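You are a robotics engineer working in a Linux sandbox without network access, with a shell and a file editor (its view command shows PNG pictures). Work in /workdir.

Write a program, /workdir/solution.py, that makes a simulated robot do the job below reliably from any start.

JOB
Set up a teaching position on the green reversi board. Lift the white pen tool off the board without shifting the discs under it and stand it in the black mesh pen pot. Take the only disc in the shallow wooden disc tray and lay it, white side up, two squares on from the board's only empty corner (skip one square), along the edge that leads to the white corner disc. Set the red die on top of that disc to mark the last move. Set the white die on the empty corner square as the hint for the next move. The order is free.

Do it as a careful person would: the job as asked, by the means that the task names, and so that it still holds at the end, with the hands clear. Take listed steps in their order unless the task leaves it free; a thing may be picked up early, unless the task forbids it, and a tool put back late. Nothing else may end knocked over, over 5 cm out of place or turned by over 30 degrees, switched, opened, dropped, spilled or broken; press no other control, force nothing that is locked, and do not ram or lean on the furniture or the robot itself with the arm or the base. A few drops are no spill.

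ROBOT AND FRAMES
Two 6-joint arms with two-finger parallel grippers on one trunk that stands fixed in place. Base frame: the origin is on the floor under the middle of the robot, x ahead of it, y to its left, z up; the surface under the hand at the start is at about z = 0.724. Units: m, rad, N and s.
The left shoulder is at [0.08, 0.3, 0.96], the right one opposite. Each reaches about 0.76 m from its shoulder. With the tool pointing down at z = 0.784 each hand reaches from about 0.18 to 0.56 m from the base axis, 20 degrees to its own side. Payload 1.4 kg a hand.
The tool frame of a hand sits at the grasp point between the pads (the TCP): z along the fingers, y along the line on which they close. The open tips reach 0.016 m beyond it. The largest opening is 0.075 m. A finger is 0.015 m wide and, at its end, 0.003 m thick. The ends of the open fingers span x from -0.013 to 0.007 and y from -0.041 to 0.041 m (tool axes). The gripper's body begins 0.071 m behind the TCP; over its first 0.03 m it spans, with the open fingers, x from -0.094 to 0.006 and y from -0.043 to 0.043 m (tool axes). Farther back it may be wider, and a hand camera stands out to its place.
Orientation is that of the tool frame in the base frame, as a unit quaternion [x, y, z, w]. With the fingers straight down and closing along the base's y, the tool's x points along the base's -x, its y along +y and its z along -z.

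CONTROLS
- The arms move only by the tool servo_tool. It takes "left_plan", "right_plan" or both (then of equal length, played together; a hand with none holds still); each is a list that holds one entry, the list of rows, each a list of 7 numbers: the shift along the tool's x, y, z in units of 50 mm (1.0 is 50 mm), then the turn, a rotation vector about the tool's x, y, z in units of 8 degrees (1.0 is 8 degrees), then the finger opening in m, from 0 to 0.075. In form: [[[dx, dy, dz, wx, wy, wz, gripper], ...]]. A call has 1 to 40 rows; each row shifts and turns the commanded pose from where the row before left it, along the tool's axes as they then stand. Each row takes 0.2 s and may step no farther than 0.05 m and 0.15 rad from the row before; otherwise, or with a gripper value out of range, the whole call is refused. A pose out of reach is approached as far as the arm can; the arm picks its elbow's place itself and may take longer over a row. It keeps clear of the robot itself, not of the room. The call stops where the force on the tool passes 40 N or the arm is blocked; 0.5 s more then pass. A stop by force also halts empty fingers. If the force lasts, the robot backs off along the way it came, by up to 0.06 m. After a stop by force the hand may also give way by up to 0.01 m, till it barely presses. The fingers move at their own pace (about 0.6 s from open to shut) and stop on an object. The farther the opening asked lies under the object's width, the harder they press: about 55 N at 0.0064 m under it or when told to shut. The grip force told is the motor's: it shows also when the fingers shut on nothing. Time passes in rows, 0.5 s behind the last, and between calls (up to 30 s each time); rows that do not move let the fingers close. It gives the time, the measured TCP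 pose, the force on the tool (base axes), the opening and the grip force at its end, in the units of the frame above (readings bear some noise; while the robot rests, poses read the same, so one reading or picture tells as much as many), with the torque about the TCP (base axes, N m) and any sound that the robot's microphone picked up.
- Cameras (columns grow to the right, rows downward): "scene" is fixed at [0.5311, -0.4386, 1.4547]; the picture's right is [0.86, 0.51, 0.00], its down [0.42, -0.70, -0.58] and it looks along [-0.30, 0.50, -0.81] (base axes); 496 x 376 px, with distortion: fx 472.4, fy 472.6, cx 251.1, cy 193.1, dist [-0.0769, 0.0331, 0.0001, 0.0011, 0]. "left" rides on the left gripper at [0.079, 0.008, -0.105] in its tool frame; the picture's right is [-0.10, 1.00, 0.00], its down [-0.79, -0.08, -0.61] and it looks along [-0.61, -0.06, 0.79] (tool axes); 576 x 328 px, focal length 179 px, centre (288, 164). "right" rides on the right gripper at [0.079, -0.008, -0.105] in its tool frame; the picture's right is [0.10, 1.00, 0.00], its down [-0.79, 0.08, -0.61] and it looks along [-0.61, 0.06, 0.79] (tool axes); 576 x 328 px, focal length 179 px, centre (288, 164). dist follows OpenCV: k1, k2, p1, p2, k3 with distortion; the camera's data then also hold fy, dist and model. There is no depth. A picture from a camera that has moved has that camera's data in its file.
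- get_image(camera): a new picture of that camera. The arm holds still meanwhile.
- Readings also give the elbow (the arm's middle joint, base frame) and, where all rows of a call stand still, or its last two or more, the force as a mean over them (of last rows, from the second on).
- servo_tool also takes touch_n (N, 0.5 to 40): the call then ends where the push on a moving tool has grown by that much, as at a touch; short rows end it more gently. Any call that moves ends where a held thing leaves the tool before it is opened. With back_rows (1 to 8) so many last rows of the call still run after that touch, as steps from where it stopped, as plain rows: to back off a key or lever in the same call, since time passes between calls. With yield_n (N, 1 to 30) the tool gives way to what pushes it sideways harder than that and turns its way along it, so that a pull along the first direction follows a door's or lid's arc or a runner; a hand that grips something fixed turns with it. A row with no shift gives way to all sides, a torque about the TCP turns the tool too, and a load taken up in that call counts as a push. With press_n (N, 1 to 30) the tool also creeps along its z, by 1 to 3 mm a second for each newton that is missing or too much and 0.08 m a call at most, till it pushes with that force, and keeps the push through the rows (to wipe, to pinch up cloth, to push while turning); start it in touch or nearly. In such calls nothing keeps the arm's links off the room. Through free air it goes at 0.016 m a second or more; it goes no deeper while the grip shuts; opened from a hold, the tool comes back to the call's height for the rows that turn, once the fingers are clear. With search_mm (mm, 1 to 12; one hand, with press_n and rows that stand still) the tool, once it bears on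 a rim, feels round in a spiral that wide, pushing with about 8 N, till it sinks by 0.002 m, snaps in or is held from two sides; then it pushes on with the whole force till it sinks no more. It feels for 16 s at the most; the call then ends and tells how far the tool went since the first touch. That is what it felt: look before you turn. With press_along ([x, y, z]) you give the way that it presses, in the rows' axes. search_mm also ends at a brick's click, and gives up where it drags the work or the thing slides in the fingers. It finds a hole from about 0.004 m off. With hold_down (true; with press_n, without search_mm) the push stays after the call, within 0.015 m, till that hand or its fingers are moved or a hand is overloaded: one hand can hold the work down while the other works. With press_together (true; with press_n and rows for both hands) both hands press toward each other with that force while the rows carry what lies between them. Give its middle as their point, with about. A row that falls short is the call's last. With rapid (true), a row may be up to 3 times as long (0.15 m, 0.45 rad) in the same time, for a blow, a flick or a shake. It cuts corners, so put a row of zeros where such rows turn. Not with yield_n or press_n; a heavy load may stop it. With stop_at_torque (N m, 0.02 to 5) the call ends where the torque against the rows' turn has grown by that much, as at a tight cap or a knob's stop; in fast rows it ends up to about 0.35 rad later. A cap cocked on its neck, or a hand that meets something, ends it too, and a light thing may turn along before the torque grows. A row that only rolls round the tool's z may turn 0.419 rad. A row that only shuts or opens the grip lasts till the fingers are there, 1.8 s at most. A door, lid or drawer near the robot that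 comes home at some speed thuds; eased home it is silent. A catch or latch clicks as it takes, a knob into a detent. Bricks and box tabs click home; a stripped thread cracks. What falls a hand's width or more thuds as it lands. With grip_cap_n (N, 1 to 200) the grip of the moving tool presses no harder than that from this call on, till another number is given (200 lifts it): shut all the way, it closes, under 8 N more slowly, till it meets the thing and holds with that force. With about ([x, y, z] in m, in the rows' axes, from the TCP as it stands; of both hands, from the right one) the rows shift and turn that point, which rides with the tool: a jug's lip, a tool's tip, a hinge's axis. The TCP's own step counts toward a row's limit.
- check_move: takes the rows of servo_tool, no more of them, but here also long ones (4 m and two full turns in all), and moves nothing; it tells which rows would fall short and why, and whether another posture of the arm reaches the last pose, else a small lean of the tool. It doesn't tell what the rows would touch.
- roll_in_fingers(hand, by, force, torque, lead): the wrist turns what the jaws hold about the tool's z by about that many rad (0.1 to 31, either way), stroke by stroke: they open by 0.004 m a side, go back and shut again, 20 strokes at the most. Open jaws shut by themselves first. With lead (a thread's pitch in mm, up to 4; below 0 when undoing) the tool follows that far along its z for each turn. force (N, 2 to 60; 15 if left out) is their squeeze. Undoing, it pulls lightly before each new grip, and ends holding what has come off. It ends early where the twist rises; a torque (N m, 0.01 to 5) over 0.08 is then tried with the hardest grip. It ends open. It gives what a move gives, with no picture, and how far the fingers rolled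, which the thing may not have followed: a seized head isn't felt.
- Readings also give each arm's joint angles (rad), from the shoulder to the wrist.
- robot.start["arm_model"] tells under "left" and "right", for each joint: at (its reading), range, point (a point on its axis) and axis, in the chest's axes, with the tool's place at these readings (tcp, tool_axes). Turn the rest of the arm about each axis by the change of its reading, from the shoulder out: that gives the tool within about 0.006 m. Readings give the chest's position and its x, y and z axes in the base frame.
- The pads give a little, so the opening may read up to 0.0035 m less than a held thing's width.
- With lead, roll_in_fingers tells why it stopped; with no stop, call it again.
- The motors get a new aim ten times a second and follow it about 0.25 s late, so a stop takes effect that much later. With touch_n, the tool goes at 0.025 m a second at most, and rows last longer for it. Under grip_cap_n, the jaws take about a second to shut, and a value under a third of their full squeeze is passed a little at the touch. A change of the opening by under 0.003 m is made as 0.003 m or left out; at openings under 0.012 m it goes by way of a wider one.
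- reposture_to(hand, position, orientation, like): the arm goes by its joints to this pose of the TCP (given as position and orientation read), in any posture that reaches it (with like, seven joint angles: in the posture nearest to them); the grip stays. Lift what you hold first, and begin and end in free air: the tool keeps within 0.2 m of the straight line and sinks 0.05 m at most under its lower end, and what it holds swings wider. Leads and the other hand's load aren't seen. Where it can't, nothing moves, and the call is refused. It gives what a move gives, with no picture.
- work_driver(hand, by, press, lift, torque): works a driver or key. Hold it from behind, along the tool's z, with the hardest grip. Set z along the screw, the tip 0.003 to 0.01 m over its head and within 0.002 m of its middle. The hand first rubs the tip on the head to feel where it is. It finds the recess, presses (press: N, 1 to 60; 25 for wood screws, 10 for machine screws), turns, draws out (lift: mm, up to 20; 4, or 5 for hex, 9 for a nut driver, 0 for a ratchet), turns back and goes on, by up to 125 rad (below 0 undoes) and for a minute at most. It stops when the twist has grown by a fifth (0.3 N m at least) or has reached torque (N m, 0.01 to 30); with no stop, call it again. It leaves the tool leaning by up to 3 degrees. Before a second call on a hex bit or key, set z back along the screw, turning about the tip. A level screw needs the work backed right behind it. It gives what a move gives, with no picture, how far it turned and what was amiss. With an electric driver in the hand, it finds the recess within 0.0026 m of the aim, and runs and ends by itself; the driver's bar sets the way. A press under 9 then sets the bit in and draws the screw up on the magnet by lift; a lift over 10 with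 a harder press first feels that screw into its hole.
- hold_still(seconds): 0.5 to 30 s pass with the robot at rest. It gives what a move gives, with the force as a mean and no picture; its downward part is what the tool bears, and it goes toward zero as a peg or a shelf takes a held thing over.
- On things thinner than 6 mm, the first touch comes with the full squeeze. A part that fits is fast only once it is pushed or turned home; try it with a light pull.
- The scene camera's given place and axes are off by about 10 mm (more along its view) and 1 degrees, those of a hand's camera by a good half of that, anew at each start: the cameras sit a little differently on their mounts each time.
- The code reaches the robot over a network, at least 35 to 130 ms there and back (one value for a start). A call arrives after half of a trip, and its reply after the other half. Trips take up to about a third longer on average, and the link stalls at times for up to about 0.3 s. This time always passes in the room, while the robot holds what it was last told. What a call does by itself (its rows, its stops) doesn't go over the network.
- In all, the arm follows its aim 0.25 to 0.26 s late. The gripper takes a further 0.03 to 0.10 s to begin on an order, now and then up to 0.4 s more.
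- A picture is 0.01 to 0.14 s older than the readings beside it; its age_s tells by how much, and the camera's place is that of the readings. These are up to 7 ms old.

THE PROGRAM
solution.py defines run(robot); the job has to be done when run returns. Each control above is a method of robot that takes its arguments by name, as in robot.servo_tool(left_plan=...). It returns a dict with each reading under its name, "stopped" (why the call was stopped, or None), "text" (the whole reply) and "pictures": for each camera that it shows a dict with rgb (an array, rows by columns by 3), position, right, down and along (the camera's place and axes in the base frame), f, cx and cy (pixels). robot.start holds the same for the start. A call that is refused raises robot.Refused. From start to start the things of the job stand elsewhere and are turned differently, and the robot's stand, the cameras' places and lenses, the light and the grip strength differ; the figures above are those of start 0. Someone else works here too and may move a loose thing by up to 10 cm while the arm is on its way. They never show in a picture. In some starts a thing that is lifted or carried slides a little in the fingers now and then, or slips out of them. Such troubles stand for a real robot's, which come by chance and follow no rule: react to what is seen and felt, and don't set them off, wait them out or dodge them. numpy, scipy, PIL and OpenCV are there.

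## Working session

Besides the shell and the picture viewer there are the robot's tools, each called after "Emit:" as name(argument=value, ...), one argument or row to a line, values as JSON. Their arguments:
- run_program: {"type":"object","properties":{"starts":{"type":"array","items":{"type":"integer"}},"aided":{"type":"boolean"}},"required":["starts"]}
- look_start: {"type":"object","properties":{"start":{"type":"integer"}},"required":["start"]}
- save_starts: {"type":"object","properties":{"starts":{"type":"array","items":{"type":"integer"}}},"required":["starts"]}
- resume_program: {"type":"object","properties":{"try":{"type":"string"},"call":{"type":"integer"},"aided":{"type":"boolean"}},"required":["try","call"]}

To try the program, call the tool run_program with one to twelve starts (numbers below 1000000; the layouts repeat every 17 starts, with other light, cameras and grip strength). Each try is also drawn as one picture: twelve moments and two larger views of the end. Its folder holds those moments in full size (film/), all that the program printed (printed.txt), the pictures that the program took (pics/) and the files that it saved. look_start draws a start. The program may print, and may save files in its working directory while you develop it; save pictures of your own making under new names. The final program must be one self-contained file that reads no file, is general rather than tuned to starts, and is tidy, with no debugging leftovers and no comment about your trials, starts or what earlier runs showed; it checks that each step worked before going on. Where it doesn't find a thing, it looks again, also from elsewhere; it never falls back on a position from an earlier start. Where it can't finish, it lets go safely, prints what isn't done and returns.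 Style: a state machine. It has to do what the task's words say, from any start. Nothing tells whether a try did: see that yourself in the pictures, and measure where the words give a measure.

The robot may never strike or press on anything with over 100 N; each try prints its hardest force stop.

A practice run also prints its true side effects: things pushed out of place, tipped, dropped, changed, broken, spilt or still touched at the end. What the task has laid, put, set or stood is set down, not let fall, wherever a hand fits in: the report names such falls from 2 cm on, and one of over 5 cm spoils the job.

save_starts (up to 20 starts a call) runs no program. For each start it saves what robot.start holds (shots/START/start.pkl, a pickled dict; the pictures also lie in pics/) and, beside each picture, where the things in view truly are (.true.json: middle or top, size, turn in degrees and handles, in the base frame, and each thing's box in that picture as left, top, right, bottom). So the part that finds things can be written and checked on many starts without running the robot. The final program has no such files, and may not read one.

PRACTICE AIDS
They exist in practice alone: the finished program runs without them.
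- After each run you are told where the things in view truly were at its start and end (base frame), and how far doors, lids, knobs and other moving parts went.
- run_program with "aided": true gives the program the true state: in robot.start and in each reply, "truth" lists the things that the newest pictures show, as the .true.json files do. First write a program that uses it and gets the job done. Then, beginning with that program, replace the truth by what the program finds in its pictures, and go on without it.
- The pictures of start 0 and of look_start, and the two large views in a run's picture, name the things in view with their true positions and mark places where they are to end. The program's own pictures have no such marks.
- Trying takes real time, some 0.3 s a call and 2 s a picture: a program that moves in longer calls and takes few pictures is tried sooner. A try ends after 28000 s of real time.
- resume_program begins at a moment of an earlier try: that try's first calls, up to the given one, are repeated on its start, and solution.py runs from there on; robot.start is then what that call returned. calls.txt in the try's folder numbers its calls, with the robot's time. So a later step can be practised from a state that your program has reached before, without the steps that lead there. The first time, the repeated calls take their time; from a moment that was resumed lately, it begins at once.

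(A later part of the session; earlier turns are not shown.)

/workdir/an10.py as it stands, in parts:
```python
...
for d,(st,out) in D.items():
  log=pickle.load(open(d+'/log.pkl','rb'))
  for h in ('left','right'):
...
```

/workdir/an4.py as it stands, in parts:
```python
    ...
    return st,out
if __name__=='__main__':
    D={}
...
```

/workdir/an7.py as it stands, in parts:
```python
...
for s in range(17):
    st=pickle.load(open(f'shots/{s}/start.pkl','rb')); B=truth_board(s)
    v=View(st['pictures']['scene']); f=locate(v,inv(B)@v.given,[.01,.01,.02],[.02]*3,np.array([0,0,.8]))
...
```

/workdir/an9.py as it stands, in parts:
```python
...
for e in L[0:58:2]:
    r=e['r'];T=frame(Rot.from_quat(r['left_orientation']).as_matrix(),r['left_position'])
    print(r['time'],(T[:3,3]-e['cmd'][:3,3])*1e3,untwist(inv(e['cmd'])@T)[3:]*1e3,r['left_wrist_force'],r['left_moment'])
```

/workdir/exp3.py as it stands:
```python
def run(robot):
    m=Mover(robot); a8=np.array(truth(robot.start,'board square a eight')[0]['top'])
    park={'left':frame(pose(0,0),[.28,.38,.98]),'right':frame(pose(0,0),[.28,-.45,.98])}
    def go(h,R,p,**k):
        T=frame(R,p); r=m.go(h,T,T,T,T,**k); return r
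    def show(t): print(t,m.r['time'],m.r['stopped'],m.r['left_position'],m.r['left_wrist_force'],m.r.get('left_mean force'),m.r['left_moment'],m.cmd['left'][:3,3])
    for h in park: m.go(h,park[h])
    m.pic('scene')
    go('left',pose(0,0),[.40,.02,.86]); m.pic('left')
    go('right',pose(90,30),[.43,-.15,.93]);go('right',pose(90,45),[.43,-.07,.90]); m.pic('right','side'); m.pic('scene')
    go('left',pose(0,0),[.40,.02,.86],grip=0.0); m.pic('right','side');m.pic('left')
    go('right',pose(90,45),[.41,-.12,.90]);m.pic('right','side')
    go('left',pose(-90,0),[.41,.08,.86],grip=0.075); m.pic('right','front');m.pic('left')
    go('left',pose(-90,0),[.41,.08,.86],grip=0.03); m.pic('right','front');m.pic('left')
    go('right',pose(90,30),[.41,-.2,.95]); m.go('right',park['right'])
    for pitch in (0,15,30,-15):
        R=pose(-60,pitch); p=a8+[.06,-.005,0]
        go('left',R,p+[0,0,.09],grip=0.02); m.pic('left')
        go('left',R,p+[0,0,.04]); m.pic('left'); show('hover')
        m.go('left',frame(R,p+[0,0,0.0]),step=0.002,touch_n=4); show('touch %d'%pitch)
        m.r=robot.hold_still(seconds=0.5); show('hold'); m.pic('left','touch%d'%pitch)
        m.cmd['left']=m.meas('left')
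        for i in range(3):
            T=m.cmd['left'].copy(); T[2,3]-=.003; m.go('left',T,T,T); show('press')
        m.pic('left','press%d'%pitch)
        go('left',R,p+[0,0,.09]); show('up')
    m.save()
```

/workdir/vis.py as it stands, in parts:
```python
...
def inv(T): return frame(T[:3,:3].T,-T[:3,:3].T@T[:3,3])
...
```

```bash
mkdir -p /workdir/src; cd /workdir; cat > src/a_geometry.py <<'E'
"""Set up a reversi teaching position with a two-armed robot.

The board's grid is the yardstick: every picture that shows it corrects a model of
where the hands and cameras truly are. A state machine surveys the table, does the
next open step, and surveys again until the position stands.
"""
from dataclasses import dataclass

import cv2
import numpy as np
from scipy.spatial.transform import Rotation

# Sizes of the things, in m.
SQUARE = 0.042
BOARD_HEIGHT = 0.024
BOARD_HALF = 0.190
TRAY_FLOOR = 0.0055
DISC_RADIUS, DISC_HEIGHT = 0.017, 0.0063
DIE = 0.016
POT_RADIUS, POT_FOOT_RADIUS, POT_HEIGHT, POT_FLOOR = 0.039, 0.035, 0.097, 0.004
TABLE_GUESS = 0.724

UP = np.array([0.0, 0.0, 1.0])
FINGERS_DOWN = np.diag([-1.0, 1.0, -1.0])


# ---------------------------------------------------------------- geometry

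def rotation(vector):
    return cv2.Rodrigues(np.asarray(vector, float))[0]


def rotvec(matrix):
    return Rotation.from_matrix(matrix[:3, :3]).as_rotvec()


def frame(axes, origin):
    pose = np.eye(4)
    pose[:3, :3], pose[:3, 3] = axes, origin
    return pose


def inverse(pose):
    return frame(pose[:3, :3].T, -pose[:3, :3].T @ pose[:3, 3])


def twist(six):
    return frame(rotation(six[3:]), six[:3])


def untwist(pose):
    return np.r_[pose[:3, 3], rotvec(pose)]


def transform(pose, points):
    return np.asarray(points) @ pose[:3, :3].T + pose[:3, 3]


def shifted(pose, shift):
    return frame(pose[:3, :3], pose[:3, 3] + shift)


def heading(angle):
    return np.array([np.cos(angle), np.sin(angle), 0.0])


def tool_axes(yaw, pitch, roll=0.0):
    """Fingers down, camera behind; a positive pitch leans the tips toward the yaw."""
    return rotation(yaw * UP) @ FINGERS_DOWN @ rotation([0, -pitch, 0]) @ rotation([roll, 0, 0])


def between(first, last, step, turn):
    """Poses on the straight way from first to last, without the first."""
    shift, spin = last[:3, 3] - first[:3, 3], rotvec(inverse(first) @ last)
    count = int(max(1, np.ceil(np.linalg.norm(shift) / step), np.ceil(np.linalg.norm(spin) / turn)))
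    return [frame(first[:3, :3] @ rotation(spin * k / count), first[:3, 3] + shift * k / count)
            for k in range(1, count + 1)]


def lattice(*axes):
    return np.stack(np.meshgrid(*axes, indexing="ij"), -1).reshape(-1, len(axes))


def circle(radius, height, count=24):
    angle = np.arange(count) * 2 * np.pi / count
    return np.c_[radius * np.cos(angle), radius * np.sin(angle), np.full(count, height)]


def jacobian(function, size, step=1e-5):
    base = function(np.zeros(size))
    return base, np.array([(function(d) - base) / step for d in np.eye(size) * step]).T


E
cat > src/c_arm.py <<'E'
# ---------------------------------------------------------------- arms

class Arm:
    """Kinematics of one arm and a Kalman filter for how it departs from its readings."""

    JOINTS = [0, 1, 3, 4, 5, 6]
    MOUNT, OFFSET, FLEX, BASE, REST = slice(0, 6), slice(6, 12), slice(12, 18), slice(18, 24), slice(24, 30)
    LINK_WEIGHTS = np.array([14.4, 9.6, 4.6, 3.9, 6.9])
    PLAY = np.array([0.003, 0.0006, 0.0003, 0.0004, 0.0013, 0.0006])
    REST_SPREAD = np.array([0.0006] * 3 + [0.002] * 3)

    def __init__(self, name, start):
        self.name = name
        model, chest = start["arm_model"][name], np.array(start["chest position"])
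        self.home = np.array(model["at"])[self.JOINTS]
        self.limits = np.array(model["range"])[self.JOINTS]
        self.points = np.array(model["point"])[self.JOINTS] + chest
        self.axes = np.array(model["axis"])[self.JOINTS]
        self.axes /= np.linalg.norm(self.axes, axis=1)[:, None]
        self.tool = frame(Rotation.from_matrix(np.array(model["tool_axes"]).T).as_matrix(), model["tcp"] + chest)
        self.error = np.zeros(30)
        self.error[self.FLEX] = [0, 0.001, 0.0004, 0.008, 0.016, 0]
        self.error[self.BASE] = [0, 0, 0, 0, -0.02, 0]
        self.cover = np.diag(np.r_[0.005, 0.005, 0.011, [0.009] * 3, 0.005, 0.01, 0.01, 0.06, 0.05, 0.05,
                                   0, 0.0005, 0.0007, 0.004, 0.008, 0,
                                   [0.016] * 3, 0.005, 0.006, 0.012, self.REST_SPREAD] ** 2)
        self.joints, self.slack = self.home.copy(), np.zeros(6)
        self.read(start)
        self.mount = inverse(self.reading) @ camera_pose(start["pictures"][name])
        self.command = self.reading.copy()
        self.grip = self.opening

    def read(self, reply):
        joints = np.array(reply[self.name + "_joint angles"])[self.JOINTS]
        moved = joints - self.joints
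        self.slack = np.clip(self.slack - np.where(abs(moved) > 0.0015, moved, 0), -self.PLAY, self.PLAY)
        keep = np.ones(30)
        keep[self.REST] = np.exp(-np.linalg.norm(moved) / 0.4)
        self.error *= keep
        self.cover *= np.outer(keep, keep)
        self.cover[self.REST, self.REST] += np.diag(self.REST_SPREAD ** 2 * (1 - keep[self.REST] ** 2))
        self.joints = joints
        self.reading = frame(Rotation.from_quat(reply[self.name + "_orientation"]).as_matrix(),
                             reply[self.name + "_position"])
        self.opening = reply[self.name + "_opening"]
        self.force = np.array(reply[self.name + "_wrist_force"])

    def chain(self, joints):
        """The tool's pose and the joints' points and axes."""
        turn, shift, points, axes = np.eye(3), np.zeros(3), [], []
        for point, axis, angle in zip(self.points, self.axes, joints - self.home):
            points.append(turn @ point + shift)
            axes.append(turn @ axis)
            turn = turn @ rotation(axis * angle)
            shift = points[-1] - turn @ point
        return frame(turn, shift) @ self.tool, np.array(points), np.array(axes)

    def solve(self, pose, seed=None, margin=0.06):
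        """Joint angles that read as this pose, or None."""
        joints = np.array(self.home if seed is None else seed)
        scale = np.array([1, 1, 1, 0.2, 0.2, 0.2])
        for _ in range(30):
            tool, points, axes = self.chain(joints)
            miss = np.r_[pose[:3, 3] - tool[:3, 3], rotvec(pose @ inverse(tool))] * scale
            if np.linalg.norm(miss) < 3e-4:
                return joints
            rates = np.c_[np.cross(axes, tool[:3, 3] - points), axes] * scale
            step = np.linalg.solve(rates @ rates.T + 1e-4 * np.eye(6), rates @ miss)
            moved = np.clip(joints + step * min(1, 0.5 / abs(step).max()),
                            self.limits[:, 0] + margin, self.limits[:, 1] - margin)
            if abs(moved - joints).max() < 2e-4:
                break
            joints = moved
        return None

    def departure(self, joints, error):
        """The true tool frame in the tool frame that is read."""
        tool, points, axes = self.chain(joints)
        middles = np.r_[(points[1:5] + points[2:]) / 2, [transform(tool, [-0.04, 0, -0.09])]]
        carried = np.triu(np.ones((6, 5)), -1) * self.LINK_WEIGHTS
        lever = carried @ middles - carried.sum(1)[:, None] * points
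        torque = axes[:, 1] * lever[:, 0] - axes[:, 0] * lever[:, 1]
        bent = self.chain(joints + error[self.OFFSET] + error[self.FLEX] * torque + self.slack)[0]
        foot = frame(np.eye(3), self.points[0])
        return inverse(tool) @ foot @ twist(error[self.BASE]) @ inverse(foot) @ bent @ twist(error[self.REST])

    @property
    def pose(self):
        return self.reading @ self.departure(self.joints, self.error)

    def lens(self, error=None):
        """The hand camera's true pose in the tool frame."""
        return self.mount @ twist((self.error if error is None else error)[self.MOUNT])

    def camera(self, given, error=None):
        error = self.error if error is None else error
        return given @ inverse(self.mount) @ self.departure(self.joints, error) @ self.lens(error)

    def learn(self, residual, noise, gate):
        """Filter step on residual(error) = 0; an outlier is left out."""
        error = self.error.copy()
        for _ in range(2):
            miss, rates = jacobian(lambda d: residual(error + d), len(error))
            miss = miss + rates @ (self.error - error)
            weight = np.linalg.inv(rates @ self.cover @ rates.T + noise)
            gain = self.cover @ rates.T @ weight
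            error = self.error - gain @ miss
        self.surprise = miss @ weight @ miss
        if self.surprise > gate:
            return False
        self.error, self.cover = error, self.cover - gain @ rates @ self.cover
        return True

    def learn_camera(self, given, seen, information):
        noise = 1.5 * np.linalg.inv(information) + np.diag([0.0002] * 3 + [0.0007] * 3) ** 2
        return self.learn(lambda error: untwist(inverse(seen) @ self.camera(given, error)), noise, 60)

    def reading_for(self, pose, seed=None, margin=0.06):
        """The reading at which the tool truly has this pose and its joint angles, or None."""
        joints = self.joints if seed is None else seed
        for _ in range(2):
            reading = pose @ inverse(self.departure(joints, self.error))
            joints = self.solve(reading, joints, margin)
            if joints is None:
                return None
        return reading, joints

    def bearing(self, point):
        return np.arctan2(point[1] - self.points[0, 1], point[0] - self.points[0, 0])


E
cat > src/b_view.py <<'E'
# ---------------------------------------------------------------- pictures

def camera_pose(picture):
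    axes = np.array([picture["right"], picture["down"], picture["along"]]).T
    return frame(Rotation.from_matrix(axes).as_matrix(), picture["position"])


def sample(image, pixels, outside=0.0):
    """The image's values at any array of pixel positions."""
    flat = np.asarray(pixels, np.float32).reshape(-1, 2)
    block = np.zeros((len(flat) // 1024 + 1, 1024, 2), np.float32)
    block.reshape(-1, 2)[:len(flat)] = flat
    values = cv2.remap(image, block, None, cv2.INTER_LINEAR, borderMode=cv2.BORDER_CONSTANT,
                       borderValue=[outside] * 4)
    return values.reshape((-1,) + image.shape[2:])[:len(flat)].reshape(np.shape(pixels)[:-1] + image.shape[2:])


def ramp(values, low, high):
    return np.clip((values - low) / (high - low), 0, 1).astype(np.float32)


def blur(image, sigma):
    return cv2.GaussianBlur(image, (0, 0), sigma)


class View:
    """A picture with its camera."""

    def __init__(self, picture):
        self.rgb = np.asarray(picture["rgb"], np.float32)
        self.size = np.array(self.rgb.shape[1::-1])
        self.focal = np.array([picture["f"], picture.get("fy", picture["f"])])
        self.centre = np.array([picture["cx"], picture["cy"]]) - 0.5
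        self.distortion = np.array(picture.get("dist", np.zeros(5)), float)
        self.given = camera_pose(picture)
        self.pose = self.given.copy()
        red, green, blue = np.moveaxis(blur(self.rgb, 0.6), 2, 0)
        self.green = (ramp((np.minimum(green, 1.4 * blue) - red) / (red + green + blue + 40), 0.04, 0.10)
                      * ramp(1.35 * green - blue, 0, 15))

    def project(self, points, pose=None):
        pose = self.pose if pose is None else pose
        local = (np.asarray(points) - pose[:3, 3]) @ pose[:3, :3]
        x, y = np.moveaxis(local[..., :2] / np.maximum(local[..., 2:], 1e-3), -1, 0)
        if self.distortion.any():
            k1, k2, p1, p2, k3 = self.distortion
            r = np.minimum(x * x + y * y, 2)
            scale = 1 + r * (k1 + r * (k2 + r * k3))
            x, y = (x * scale + 2 * p1 * x * y + p2 * (r + 2 * x * x),
                    y * scale + 2 * p2 * x * y + p1 * (r + 2 * y * y))
        return np.clip(np.stack([x, y], -1) * self.focal + self.centre, -5000, 5000)

    def rays(self, pixels):
        flat = (np.asarray(pixels, float) - self.centre) / self.focal
        if self.distortion.any():
            flat = cv2.undistortPoints(flat.reshape(-1, 1, 2), np.eye(3), self.distortion).reshape(flat.shape)
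        return np.concatenate([flat, np.ones(flat.shape[:-1] + (1,))], -1)

    def ground(self, pixels, height):
        """Where the pixels' rays meet a level plane."""
        rays = self.rays(pixels) @ self.pose[:3, :3].T
        return self.pose[:3, 3] + rays * (height - self.pose[2, 3]) / np.minimum(rays[..., 2:], -1e-3)

    def inside(self, pixels, margin=2):
        return ((pixels >= margin) & (pixels <= self.size - 1 - margin)).all(-1)


class BoardMatch:
    """Finds a camera's pose in the board's frame: first by the green area, then by the grid lines."""

    def __init__(self, view, guess, empty):
        self.view, self.guess = view, guess
        y, x = np.meshgrid(*[(np.arange(256) - 127.5) * 0.002] * 2, indexing="ij")
        i, j = (np.clip(np.floor(a / SQUARE + 4).astype(int), 0, 7) for a in (x, y))
        chance = np.where(np.hypot(x - (i - 3.5) * SQUARE, y - (j - 3.5) * SQUARE) < 0.018,
                          0.47 + 0.45 * empty[i, j], 0.9)
        self.chance = np.where(np.maximum(abs(x), abs(y)) > 4 * SQUARE + 0.002, 0, chance).astype(np.float32)
        pixels = lattice(np.arange(2, view.size[0], 4), np.arange(2, view.size[1], 4))
        self.rays = view.rays(pixels).astype(np.float32)
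        near = np.flatnonzero(abs(self.hits([guess])[0]).max(1) < 0.27)
        near = near[::1 + len(near) // 3000]
        self.rays, self.green = self.rays[near], view.green[pixels[near, 1], pixels[near, 0]]

    def hits(self, poses):
        poses = np.asarray(poses, np.float32)
        rays = self.rays @ poses[:, :3, :3].transpose(0, 2, 1)
        return poses[:, None, :2, 3] + rays[..., :2] * poses[:, None, 2:3, 3] / np.maximum(-rays[..., 2:], 1e-3)

    def score(self, poses, softness):
        chance = sample(blur(self.chance, softness), np.clip(self.hits(poses) / 0.002 + 127.5, -9, 300))
        return np.log(chance + 0.03) @ self.green + np.log(1 - 0.7 * chance) @ (1 - self.green)

    def search(self, spread, depth):
        """Cross-entropy search; turns are about a point that far along the view."""
        def poses(trials):
            moves = np.tile(np.eye(4), (len(trials), 1, 1))
            moves[:, :3, :3] = Rotation.from_rotvec(trials[:, 3:]).as_matrix()
            moves[:, :3, 3] = trials[:, :3] + depth * (UP - moves[:, :3, 2])
            return self.guess @ moves

        if self.green.sum() < 30:
            return None
        random, mean, cover = np.random.default_rng(0), np.zeros(6), np.diag(spread ** 2)
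        for stage in range(10):
            trials = random.multivariate_normal(mean, cover, 200)
            score = self.score(poses(trials), max(1, 6 - stage)) - 2 * ((trials / spread) ** 2).sum(1)
            best = trials[np.argsort(-score)[:25]]
            cover = 0.8 * (best - mean).T @ (best - mean) / len(best) + 0.15 * cover
            mean = best.mean(0)
        fit = self.refine(poses(mean[None])[0])
        if fit is None:
            return None
        options = [shifted(fit[0], [i * SQUARE, j * SQUARE, 0]) for i in (0, -1, 1) for j in (0, -1, 1)]
        best = np.argmax(self.score(options, 1))
        return self.refine(options[best]) if best else fit

    def line_marks(self, pose, reach):
        """Points of the grid, the lines' normals in the picture, and where the lines are seen."""
        view = self.view
        spots = lattice(np.arange(-4, 5), (np.arange(-4, 4)[:, None] + np.linspace(0.12, 0.88, 6)).ravel(), [0])
        points = np.r_[spots, spots[:, [1, 0, 2]]] * SQUARE
        along = np.repeat([[0.0, 1, 0], [1, 0, 0]], len(spots), 0)
        pixels = view.project(points, pose)
        tangent = view.project(points + 0.002 * along, pose) - pixels
        normal = tangent[:, ::-1] * [1, -1] / (np.linalg.norm(tangent, axis=1)[:, None] + 1e-9)
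        per_mm = abs(((view.project(points + 0.001 * along[:, [1, 0, 2]], pose) - pixels) * normal).sum(1))
        use = view.inside(pixels, 3) & (per_mm > 0.3)
        points, pixels, tangent, normal = points[use], pixels[use], tangent[use], normal[use]
        offsets = np.arange(-reach - 0.5, reach + 0.51, 0.5)
        middle = pixels[:, None] + offsets[:, None] * normal[:, None]
        side = (np.clip(2 * per_mm[use], 1.6, 4)[:, None] * normal)[:, None]

        def strip(image, places):
            return sum(sample(image, places + k * tangent[:, None]) for k in (-1, 0, 1)) / 3

        light = np.log(blur(view.rgb[..., 1] + view.rgb[..., 2], 0.5) + 20)
        left, line, right = (strip(light, middle + k * side) for k in (-1, 0, 1))
        ridge = (left + right) / 2 - line
        on_felt = np.minimum(strip(view.green, middle - side), strip(view.green, middle + side)) > 0.8
        score = np.where(on_felt & (np.minimum(left, right) - line > ridge / 2), ridge, 0)[:, 1:-1]
        best = score.argmax(1) + 1
        before, peak, after = (ridge[np.arange(len(best)), best + k] for k in (-1, 0, 1))
        good = (score.max(1) > 0.05) & (peak >= before) & (peak >= after)
        offset = offsets[best] + 0.25 * (before - after) / np.minimum(before - 2 * peak + after, -1e-6)
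        return points[good], normal[good], (pixels + offset[:, None] * normal)[good]

    def refine(self, start):
        """The pose that fits the grid lines and its information matrix, or None."""
        pose, prior = start, np.diag([1 / 0.02 ** 2] * 3 + [1 / 0.08 ** 2] * 3)
        for reach in (5, 3, 2, 1.5):
            points, normal, seen = self.line_marks(pose, reach)
            if len(points) < 20:
                return None
            for stage in range(4):
                miss, rates = jacobian(
                    lambda d: ((self.view.project(points, pose @ twist(d)) - seen) * normal).sum(1), 6)
                weight = 1 / (1 + (miss / max(0.3, reach * 0.6 ** stage / 3)) ** 2) / 0.3 ** 2
                information = rates.T @ (rates * weight[:, None]) + prior
                pose = pose @ twist(-np.linalg.solve(
                    information, rates.T @ (weight * miss) + prior @ untwist(inverse(start) @ pose)))
        return (pose, information) if np.mean(abs(miss) < 0.6) > 0.85 else None


E
cat src/a_*.py src/b_*.py src/c_*.py > core.py
cat > an11.py <<'E'
from core import *
import pickle,json,glob,time
np.set_printoptions(precision=1,suppress=True,linewidth=200)
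def truth_board(s):
    for t in json.load(open(f'shots/{s%17}/pics/000_scene.true.json'))['things']:
        if t['name']=='board square a eight': return frame(np.eye(3),np.array(t['top'])+[3.5*SQUARE,-3.5*SQUARE,0])
def replay(d,verbose=False):
    s=int(d.split('start')[1]); B=truth_board(s); st=pickle.load(open(f'shots/{s}/start.pkl','rb'))
    A={h:Arm(h,st) for h in ('left','right')}; V=[]
    for e in pickle.load(open(d+'/log.pkl','rb')):
        for a in A.values(): a.read(e['r'])
        if e['kind']!='pic': continue
        v=View(e['pic']); c=e['c']; v.tag=e['tag']; v.c=c
        if c=='scene':
            f=BoardMatch(v,inverse(B)@v.given,np.zeros((8,8))).search(np.r_[.01,.01,.02,[.02]*3],.8); v.pose=B@f[0]
        else:
            a=A[c]; g=a.camera(v.given); t0=time.time()
            f=BoardMatch(v,inverse(B)@g,np.zeros((8,8))).search(np.r_[.01,.01,.015,[.06]*3],.1)
            if f:
                ok=a.learn_camera(v.given,B@f[0],f[1])
                if verbose: print(c,ok,'%.0f'%a.surprise,untwist(inverse(g)@B@f[0])*1e3,'%.2f'%(time.time()-t0))
            v.pose=a.camera(v.given)
        v.tools={h:(a.reading.copy(),a.joints.copy(),a.opening) for h,a in A.items()}
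        V.append(v)
    return A,V,B
if __name__=='__main__':
    replay('runs/003_start0',True)
    for e in pickle.load(open('runs/004_start2/log.pkl','rb'))[-3:]:
        if e['kind']=='move': print([l for l in e['r']['text'].split('\n') if not l.startswith(('left_','right_','chest'))])
E
python3 an11.py | sed 's/  */ /g' | awk 'NR<10 || (NR>22 && NR<32) || NR>36'
```

```text
left True 10 [ -5.5 -15.8 -49. -37.2 22.1 -56.7] 0.16
left False 311 [ 2.4 24.6 34.5 2.6 1.6 -1.1] 0.11
left False 113 [22.2 12.2 34.6 -0.9 1.1 1.2] 0.10
left False 184 [17.5 16.1 36. 1.1 2.2 -0.6] 0.09
left False 107 [20.9 20. 31.4 -1.1 3.2 0.3] 0.14
left False 607 [ 4. 17.5 38.5 0.4 2.1 -1.4] 0.14
left True 54 [29. 14.6 23.3 9.8 10.1 5.2] 0.09
left False 704 [ 8. 11.4 24.4 -1. -8.7 -8.9] 0.15
left False 185 [-1.5 22.4 27.5 0.9 0.4 -5.9] 0.09
right True 4 [11.8 -1.1 8.1 4.4 -3. 2.6] 0.16
right True 1 [-0.3 0.4 1.2 -0.1 0. 0.3] 0.11
right True 4 [-0.2 0.5 -0.6 0. -3.5 -3.3] 0.14
right True 7 [-1. -0.2 0.1 -0.1 -4.7 0.1] 0.13
right True 1 [-0.3 0.3 -0.8 -1.2 0.8 0.3] 0.15
right True 3 [-0.9 0.2 0.3 -1.5 -1.1 0.5] 0.13
right True 3 [ 0. -0.3 -0.7 1.6 -2.2 1.7] 0.15
right True 3 [ 0.6 -0.1 -0. -0.4 -4.5 -3.9] 0.11
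right True 1 [-0.6 0.2 -0.5 0.1 -0.4 0.9] 0.11
['time: 74.9', 'left hand out of reach, approached as far as the arm can: row 1 (row 1: joint 4 at its end (1 is at the shoulder); short by 0.018 m and 0.07 rad)', "left joints allow a turn about the tool's z of: [0.0, -2.269]"]
```

```bash
cd /workdir && ls && ls src runs shots | head -80 && cat src/a_geometry.py src/b_view.py
```

```text
an1.py
an10.py
an11.py
an2.py
an3.py
an4.py
an5.py
an6.py
an7.py
an8.py
an9.py
cal.pkl
core.py
exp2.py
exp3.py
exp4.py
exp5.py
exp_base.py
kin.py
mont.py
pics
runs
shots
solution.py
src
start0
tab.py
v
vis.py
runs:
002_start0
003_start0
003_start13
003_start14
003_start7
004_start2
005_start5
006_start1

shots:
0
1
10
11
12
13
14
15
16
2
3
4
5
6
7
8
9

src:
a_geometry.py
b_view.py
c_arm.py
"""Set up a reversi teaching position with a two-armed robot.

The board's grid is the yardstick: every picture that shows it corrects a model of
where the hands and cameras truly are. A state machine surveys the table, does the
next open step, and surveys again until the position stands.
"""
from dataclasses import dataclass

import cv2
import numpy as np
from scipy.spatial.transform import Rotation

# Sizes of the things, in m.
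SQUARE = 0.042
BOARD_HEIGHT = 0.024
BOARD_HALF = 0.190
TRAY_FLOOR = 0.0055
DISC_RADIUS, DISC_HEIGHT = 0.017, 0.0063
DIE = 0.016
POT_RADIUS, POT_FOOT_RADIUS, POT_HEIGHT, POT_FLOOR = 0.039, 0.035, 0.097, 0.004
TABLE_GUESS = 0.724

UP = np.array([0.0, 0.0, 1.0])
FINGERS_DOWN = np.diag([-1.0, 1.0, -1.0])


# ---------------------------------------------------------------- geometry

def rotation(vector):
    return cv2.Rodrigues(np.asarray(vector, float))[0]


def rotvec(matrix):
    return Rotation.from_matrix(matrix[:3, :3]).as_rotvec()


def frame(axes, origin):
    pose = np.eye(4)
    pose[:3, :3], pose[:3, 3] = axes, origin
    return pose


def inverse(pose):
    return frame(pose[:3, :3].T, -pose[:3, :3].T @ pose[:3, 3])


def twist(six):
    return frame(rotation(six[3:]), six[:3])


def untwist(pose):
    return np.r_[pose[:3, 3], rotvec(pose)]


def transform(pose, points):
    return np.asarray(points) @ pose[:3, :3].T + pose[:3, 3]


def shifted(pose, shift):
    return frame(pose[:3, :3], pose[:3, 3] + shift)


def heading(angle):
    return np.array([np.cos(angle), np.sin(angle), 0.0])


def tool_axes(yaw, pitch, roll=0.0):
    """Fingers down, camera behind; a positive pitch leans the tips toward the yaw."""
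    return rotation(yaw * UP) @ FINGERS_DOWN @ rotation([0, -pitch, 0]) @ rotation([roll, 0, 0])


def between(first, last, step, turn):
    """Poses on the straight way from first to last, without the first."""
    shift, spin = last[:3, 3] - first[:3, 3], rotvec(inverse(first) @ last)
    count = int(max(1, np.ceil(np.linalg.norm(shift) / step), np.ceil(np.linalg.norm(spin) / turn)))
    return [frame(first[:3, :3] @ rotation(spin * k / count), first[:3, 3] + shift * k / count)
            for k in range(1, count + 1)]


def lattice(*axes):
    return np.stack(np.meshgrid(*axes, indexing="ij"), -1).reshape(-1, len(axes))


def circle(radius, height, count=24):
    angle = np.arange(count) * 2 * np.pi / count
    return np.c_[radius * np.cos(angle), radius * np.sin(angle), np.full(count, height)]


def jacobian(function, size, step=1e-5):
    base = function(np.zeros(size))
    return base, np.array([(function(d) - base) / step for d in np.eye(size) * step]).T


# ---------------------------------------------------------------- pictures

def camera_pose(picture):
    axes = np.array([picture["right"], picture["down"], picture["along"]]).T
    return frame(Rotation.from_matrix(axes).as_matrix(), picture["position"])


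def sample(image, pixels, outside=0.0):
    """The image's values at any array of pixel positions."""
    flat = np.asarray(pixels, np.float32).reshape(-1, 2)
    block = np.zeros((len(flat) // 1024 + 1, 1024, 2), np.float32)
    block.reshape(-1, 2)[:len(flat)] = flat
    values = cv2.remap(image, block, None, cv2.INTER_LINEAR, borderMode=cv2.BORDER_CONSTANT,
                       borderValue=[outside] * 4)
    return values.reshape((-1,) + image.shape[2:])[:len(flat)].reshape(np.shape(pixels)[:-1] + image.shape[2:])


def ramp(values, low, high):
    return np.clip((values - low) / (high - low), 0, 1).astype(np.float32)


def blur(image, sigma):
    return cv2.GaussianBlur(image, (0, 0), sigma)


class View:
    """A picture with its camera."""

    def __init__(self, picture):
        self.rgb = np.asarray(picture["rgb"], np.float32)
        self.size = np.array(self.rgb.shape[1::-1])
        self.focal = np.array([picture["f"], picture.get("fy", picture["f"])])
        self.centre = np.array([picture["cx"], picture["cy"]]) - 0.5
        self.distortion = np.array(picture.get("dist", np.zeros(5)), float)
        self.given = camera_pose(picture)
        self.pose = self.given.copy()
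        red, green, blue = np.moveaxis(blur(self.rgb, 0.6), 2, 0)
        self.green = (ramp((np.minimum(green, 1.4 * blue) - red) / (red + green + blue + 40), 0.04, 0.10)
                      * ramp(1.35 * green - blue, 0, 15))

    def project(self, points, pose=None):
        pose = self.pose if pose is None else pose
        local = (np.asarray(points) - pose[:3, 3]) @ pose[:3, :3]
        x, y = np.moveaxis(local[..., :2] / np.maximum(local[..., 2:], 1e-3), -1, 0)
        if self.distortion.any():
            k1, k2, p1, p2, k3 = self.distortion
            r = np.minimum(x * x + y * y, 2)
            scale = 1 + r * (k1 + r * (k2 + r * k3))
            x, y = (x * scale + 2 * p1 * x * y + p2 * (r + 2 * x * x),
                    y * scale + 2 * p2 * x * y + p1 * (r + 2 * y * y))
        return np.clip(np.stack([x, y], -1) * self.focal + self.centre, -5000, 5000)

    def rays(self, pixels):
        flat = (np.asarray(pixels, float) - self.centre) / self.focal
        if self.distortion.any():
            flat = cv2.undistortPoints(flat.reshape(-1, 1, 2), np.eye(3), self.distortion).reshape(flat.shape)
        return np.concatenate([flat, np.ones(flat.shape[:-1] + (1,))], -1)

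    def ground(self, pixels, height):
        """Where the pixels' rays meet a level plane."""
        rays = self.rays(pixels) @ self.pose[:3, :3].T
        return self.pose[:3, 3] + rays * (height - self.pose[2, 3]) / np.minimum(rays[..., 2:], -1e-3)

    def inside(self, pixels, margin=2):
        return ((pixels >= margin) & (pixels <= self.size - 1 - margin)).all(-1)


class BoardMatch:
    """Finds a camera's pose in the board's frame: first by the green area, then by the grid lines."""

    def __init__(self, view, guess, empty):
        self.view, self.guess = view, guess
        y, x = np.meshgrid(*[(np.arange(256) - 127.5) * 0.002] * 2, indexing="ij")
        i, j = (np.clip(np.floor(a / SQUARE + 4).astype(int), 0, 7) for a in (x, y))
        chance = np.where(np.hypot(x - (i - 3.5) * SQUARE, y - (j - 3.5) * SQUARE) < 0.018,
                          0.47 + 0.45 * empty[i, j], 0.9)
        self.chance = np.where(np.maximum(abs(x), abs(y)) > 4 * SQUARE + 0.002, 0, chance).astype(np.float32)
        pixels = lattice(np.arange(2, view.size[0], 4), np.arange(2, view.size[1], 4))
        self.rays = view.rays(pixels).astype(np.float32)
        near = np.flatnonzero(abs(self.hits([guess])[0]).max(1) < 0.27)
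        near = near[::1 + len(near) // 3000]
        self.rays, self.green = self.rays[near], view.green[pixels[near, 1], pixels[near, 0]]

    def hits(self, poses):
        poses = np.asarray(poses, np.float32)
        rays = self.rays @ poses[:, :3, :3].transpose(0, 2, 1)
        return poses[:, None, :2, 3] + rays[..., :2] * poses[:, None, 2:3, 3] / np.maximum(-rays[..., 2:], 1e-3)

    def score(self, poses, softness):
        chance = sample(blur(self.chance, softness), np.clip(self.hits(poses) / 0.002 + 127.5, -9, 300))
        return np.log(chance + 0.03) @ self.green + np.log(1 - 0.7 * chance) @ (1 - self.green)

    def search(self, spread, depth):
        """Cross-entropy search; turns are about a point that far along the view."""
        def poses(trials):
            moves = np.tile(np.eye(4), (len(trials), 1, 1))
            moves[:, :3, :3] = Rotation.from_rotvec(trials[:, 3:]).as_matrix()
            moves[:, :3, 3] = trials[:, :3] + depth * (UP - moves[:, :3, 2])
            return self.guess @ moves

        if self.green.sum() < 30:
            return None
        random, mean, cover = np.random.default_rng(0), np.zeros(6), np.diag(spread ** 2)
        for stage in range(10):
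            trials = random.multivariate_normal(mean, cover, 200)
            score = self.score(poses(trials), max(1, 6 - stage)) - 2 * ((trials / spread) ** 2).sum(1)
            best = trials[np.argsort(-score)[:25]]
            cover = 0.8 * (best - mean).T @ (best - mean) / len(best) + 0.15 * cover
            mean = best.mean(0)
        fit = self.refine(poses(mean[None])[0])
        if fit is None:
            return None
        options = [shifted(fit[0], [i * SQUARE, j * SQUARE, 0]) for i in (0, -1, 1) for j in (0, -1, 1)]
        best = np.argmax(self.score(options, 1))
        return self.refine(options[best]) if best else fit

    def line_marks(self, pose, reach):
        """Points of the grid, the lines' normals in the picture, and where the lines are seen."""
        view = self.view
        spots = lattice(np.arange(-4, 5), (np.arange(-4, 4)[:, None] + np.linspace(0.12, 0.88, 6)).ravel(), [0])
        points = np.r_[spots, spots[:, [1, 0, 2]]] * SQUARE
        along = np.repeat([[0.0, 1, 0], [1, 0, 0]], len(spots), 0)
        pixels = view.project(points, pose)
        tangent = view.project(points + 0.002 * along, pose) - pixels
        normal = tangent[:, ::-1] * [1, -1] / (np.linalg.norm(tangent, axis=1)[:, None] + 1e-9)
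        per_mm = abs(((view.project(points + 0.001 * along[:, [1, 0, 2]], pose) - pixels) * normal).sum(1))
        use = view.inside(pixels, 3) & (per_mm > 0.3)
        points, pixels, tangent, normal = points[use], pixels[use], tangent[use], normal[use]
        offsets = np.arange(-reach - 0.5, reach + 0.51, 0.5)
        middle = pixels[:, None] + offsets[:, None] * normal[:, None]
        side = (np.clip(2 * per_mm[use], 1.6, 4)[:, None] * normal)[:, None]

        def strip(image, places):
            return sum(sample(image, places + k * tangent[:, None]) for k in (-1, 0, 1)) / 3

        light = np.log(blur(view.rgb[..., 1] + view.rgb[..., 2], 0.5) + 20)
        left, line, right = (strip(light, middle + k * side) for k in (-1, 0, 1))
        ridge = (left + right) / 2 - line
        on_felt = np.minimum(strip(view.green, middle - side), strip(view.green, middle + side)) > 0.8
        score = np.where(on_felt & (np.minimum(left, right) - line > ridge / 2), ridge, 0)[:, 1:-1]
        best = score.argmax(1) + 1
        before, peak, after = (ridge[np.arange(len(best)), best + k] for k in (-1, 0, 1))
        good = (score.max(1) > 0.05) & (peak >= before) & (peak >= after)
        offset = offsets[best] + 0.25 * (before - after) / np.minimum(before - 2 * peak + after, -1e-6)
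        return points[good], normal[good], (pixels + offset[:, None] * normal)[good]

    def refine(self, start):
        """The pose that fits the grid lines and its information matrix, or None."""
        pose, prior = start, np.diag([1 / 0.02 ** 2] * 3 + [1 / 0.08 ** 2] * 3)
        for reach in (5, 3, 2, 1.5):
            points, normal, seen = self.line_marks(pose, reach)
            if len(points) < 20:
                return None
            for stage in range(4):
                miss, rates = jacobian(
                    lambda d: ((self.view.project(points, pose @ twist(d)) - seen) * normal).sum(1), 6)
                weight = 1 / (1 + (miss / max(0.3, reach * 0.6 ** stage / 3)) ** 2) / 0.3 ** 2
                information = rates.T @ (rates * weight[:, None]) + prior
                pose = pose @ twist(-np.linalg.solve(
                    information, rates.T @ (weight * miss) + prior @ untwist(inverse(start) @ pose)))
        return (pose, information) if np.mean(abs(miss) < 0.6) > 0.85 else None
```

```bash
cd /workdir && cat src/c_arm.py an11.py exp_base.py
```

```text
# ---------------------------------------------------------------- arms

class Arm:
    """Kinematics of one arm and a Kalman filter for how it departs from its readings."""

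    JOINTS = [0, 1, 3, 4, 5, 6]
    MOUNT, OFFSET, FLEX, BASE, REST = slice(0, 6), slice(6, 12), slice(12, 18), slice(18, 24), slice(24, 30)
    LINK_WEIGHTS = np.array([14.4, 9.6, 4.6, 3.9, 6.9])
    PLAY = np.array([0.003, 0.0006, 0.0003, 0.0004, 0.0013, 0.0006])
    REST_SPREAD = np.array([0.0006] * 3 + [0.002] * 3)

    def __init__(self, name, start):
        self.name = name
        model, chest = start["arm_model"][name], np.array(start["chest position"])
        self.home = np.array(model["at"])[self.JOINTS]
        self.limits = np.array(model["range"])[self.JOINTS]
        self.points = np.array(model["point"])[self.JOINTS] + chest
        self.axes = np.array(model["axis"])[self.JOINTS]
        self.axes /= np.linalg.norm(self.axes, axis=1)[:, None]
        self.tool = frame(Rotation.from_matrix(np.array(model["tool_axes"]).T).as_matrix(), model["tcp"] + chest)
        self.error = np.zeros(30)
        self.error[self.FLEX] = [0, 0.001, 0.0004, 0.008, 0.016, 0]
        self.error[self.BASE] = [0, 0, 0, 0, -0.02, 0]
        self.cover = np.diag(np.r_[0.005, 0.005, 0.011, [0.009] * 3, 0.005, 0.01, 0.01, 0.06, 0.05, 0.05,
                                   0, 0.0005, 0.0007, 0.004, 0.008, 0,
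                                   [0.016] * 3, 0.005, 0.006, 0.012, self.REST_SPREAD] ** 2)
        self.joints, self.slack = self.home.copy(), np.zeros(6)
        self.read(start)
        self.mount = inverse(self.reading) @ camera_pose(start["pictures"][name])
        self.command = self.reading.copy()
        self.grip = self.opening

    def read(self, reply):
        joints = np.array(reply[self.name + "_joint angles"])[self.JOINTS]
        moved = joints - self.joints
        self.slack = np.clip(self.slack - np.where(abs(moved) > 0.0015, moved, 0), -self.PLAY, self.PLAY)
        keep = np.ones(30)
        keep[self.REST] = np.exp(-np.linalg.norm(moved) / 0.4)
        self.error *= keep
        self.cover *= np.outer(keep, keep)
        self.cover[self.REST, self.REST] += np.diag(self.REST_SPREAD ** 2 * (1 - keep[self.REST] ** 2))
        self.joints = joints
        self.reading = frame(Rotation.from_quat(reply[self.name + "_orientation"]).as_matrix(),
                             reply[self.name + "_position"])
        self.opening = reply[self.name + "_opening"]
        self.force = np.array(reply[self.name + "_wrist_force"])

    def chain(self, joints):
        """The tool's pose and the joints' points and axes."""
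        turn, shift, points, axes = np.eye(3), np.zeros(3), [], []
        for point, axis, angle in zip(self.points, self.axes, joints - self.home):
            points.append(turn @ point + shift)
            axes.append(turn @ axis)
            turn = turn @ rotation(axis * angle)
            shift = points[-1] - turn @ point
        return frame(turn, shift) @ self.tool, np.array(points), np.array(axes)

    def solve(self, pose, seed=None, margin=0.06):
        """Joint angles that read as this pose, or None."""
        joints = np.array(self.home if seed is None else seed)
        scale = np.array([1, 1, 1, 0.2, 0.2, 0.2])
        for _ in range(30):
            tool, points, axes = self.chain(joints)
            miss = np.r_[pose[:3, 3] - tool[:3, 3], rotvec(pose @ inverse(tool))] * scale
            if np.linalg.norm(miss) < 3e-4:
                return joints
            rates = np.c_[np.cross(axes, tool[:3, 3] - points), axes] * scale
            step = np.linalg.solve(rates @ rates.T + 1e-4 * np.eye(6), rates @ miss)
            moved = np.clip(joints + step * min(1, 0.5 / abs(step).max()),
                            self.limits[:, 0] + margin, self.limits[:, 1] - margin)
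            if abs(moved - joints).max() < 2e-4:
                break
            joints = moved
        return None

    def departure(self, joints, error):
        """The true tool frame in the tool frame that is read."""
        tool, points, axes = self.chain(joints)
        middles = np.r_[(points[1:5] + points[2:]) / 2, [transform(tool, [-0.04, 0, -0.09])]]
        carried = np.triu(np.ones((6, 5)), -1) * self.LINK_WEIGHTS
        lever = carried @ middles - carried.sum(1)[:, None] * points
        torque = axes[:, 1] * lever[:, 0] - axes[:, 0] * lever[:, 1]
        bent = self.chain(joints + error[self.OFFSET] + error[self.FLEX] * torque + self.slack)[0]
        foot = frame(np.eye(3), self.points[0])
        return inverse(tool) @ foot @ twist(error[self.BASE]) @ inverse(foot) @ bent @ twist(error[self.REST])

    @property
    def pose(self):
        return self.reading @ self.departure(self.joints, self.error)

    def lens(self, error=None):
        """The hand camera's true pose in the tool frame."""
        return self.mount @ twist((self.error if error is None else error)[self.MOUNT])

    def camera(self, given, error=None):
        error = self.error if error is None else error
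        return given @ inverse(self.mount) @ self.departure(self.joints, error) @ self.lens(error)

    def learn(self, residual, noise, gate):
        """Filter step on residual(error) = 0; an outlier is left out."""
        error = self.error.copy()
        for _ in range(2):
            miss, rates = jacobian(lambda d: residual(error + d), len(error))
            miss = miss + rates @ (self.error - error)
            weight = np.linalg.inv(rates @ self.cover @ rates.T + noise)
            gain = self.cover @ rates.T @ weight
            error = self.error - gain @ miss
        self.surprise = miss @ weight @ miss
        if self.surprise > gate:
            return False
        self.error, self.cover = error, self.cover - gain @ rates @ self.cover
        return True

    def learn_camera(self, given, seen, information):
        noise = 1.5 * np.linalg.inv(information) + np.diag([0.0002] * 3 + [0.0007] * 3) ** 2
        return self.learn(lambda error: untwist(inverse(seen) @ self.camera(given, error)), noise, 60)

    def reading_for(self, pose, seed=None, margin=0.06):
        """The reading at which the tool truly has this pose and its joint angles, or None."""
        joints = self.joints if seed is None else seed
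        for _ in range(2):
            reading = pose @ inverse(self.departure(joints, self.error))
            joints = self.solve(reading, joints, margin)
            if joints is None:
                return None
        return reading, joints

    def bearing(self, point):
        return np.arctan2(point[1] - self.points[0, 1], point[0] - self.points[0, 0])


from core import *
import pickle,json,glob,time
np.set_printoptions(precision=1,suppress=True,linewidth=200)
def truth_board(s):
    for t in json.load(open(f'shots/{s%17}/pics/000_scene.true.json'))['things']:
        if t['name']=='board square a eight': return frame(np.eye(3),np.array(t['top'])+[3.5*SQUARE,-3.5*SQUARE,0])
def replay(d,verbose=False):
    s=int(d.split('start')[1]); B=truth_board(s); st=pickle.load(open(f'shots/{s}/start.pkl','rb'))
    A={h:Arm(h,st) for h in ('left','right')}; V=[]
    for e in pickle.load(open(d+'/log.pkl','rb')):
        for a in A.values(): a.read(e['r'])
        if e['kind']!='pic': continue
        v=View(e['pic']); c=e['c']; v.tag=e['tag']; v.c=c
        if c=='scene':
            f=BoardMatch(v,inverse(B)@v.given,np.zeros((8,8))).search(np.r_[.01,.01,.02,[.02]*3],.8); v.pose=B@f[0]
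        else:
            a=A[c]; g=a.camera(v.given); t0=time.time()
            f=BoardMatch(v,inverse(B)@g,np.zeros((8,8))).search(np.r_[.01,.01,.015,[.06]*3],.1)
            if f:
                ok=a.learn_camera(v.given,B@f[0],f[1])
                if verbose: print(c,ok,'%.0f'%a.surprise,untwist(inverse(g)@B@f[0])*1e3,'%.2f'%(time.time()-t0))
            v.pose=a.camera(v.given)
        v.tools={h:(a.reading.copy(),a.joints.copy(),a.opening) for h,a in A.items()}
        V.append(v)
    return A,V,B
if __name__=='__main__':
    replay('runs/003_start0',True)
    for e in pickle.load(open('runs/004_start2/log.pkl','rb'))[-3:]:
        if e['kind']=='move': print([l for l in e['r']['text'].split('\n') if not l.startswith(('left_','right_','chest'))])
import pickle, time
class Mover:
    def __init__(s,robot):
        s.robot=robot; s.r=robot.start; s.log=[]
        s.K={h:Kin(robot.start,h) for h in ('left','right')}
        s.cmd={h:s.meas(h) for h in s.K}; s.grip={h:0.075 for h in s.K}
    def meas(s,h): return frame(Rot.from_quat(s.r[h+'_orientation']).as_matrix(),s.r[h+'_position'])
    def q(s,h): return np.array(s.r[h+'_joint angles'])[[0,1,3,4,5,6]]
    def go(s,h,*Ts,step=0.03,turn=0.12,grip=None,**kw):
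        if grip is not None: s.grip[h]=grip
        rows=[];A=s.cmd[h]
        for T in Ts:
            w=Rot.from_matrix(A[:3,:3].T@T[:3,:3]).as_rotvec(); d=T[:3,3]-A[:3,3]
            n=max(1,int(np.ceil(max(np.linalg.norm(d)/step,np.linalg.norm(w)/turn))))
            for i in range(n):
                R=A[:3,:3]@rv(w*i/n); rows.append([float(x) for x in np.r_[R.T@d/n/.05,w/n/np.radians(8),s.grip[h]]])
            A=T
        s.cmd[h]=A
        for i in range(0,len(rows),40):
            s.r=s.robot.servo_tool(**{h+'_plan':[rows[i:i+40]]},**kw)
            s.log.append(dict(kind='move',h=h,cmd=A,r={k:v for k,v in s.r.items() if k not in('truth','pictures')}))
            if s.r['stopped']: print('STOP',s.r['stopped']); break
        return s.r
    def pic(s,c,tag=''):
        p=s.robot.get_image(camera=c)['pictures'][c]
        s.log.append(dict(kind='pic',c=c,pic=p,tag=tag,r={k:v for k,v in s.r.items() if k not in('truth','pictures')}))
        return p
    def save(s): pickle.dump(s.log,open('log.pkl','wb'))
def truth(r,name): return [t for t in r['truth'] if t['name']==name]
```

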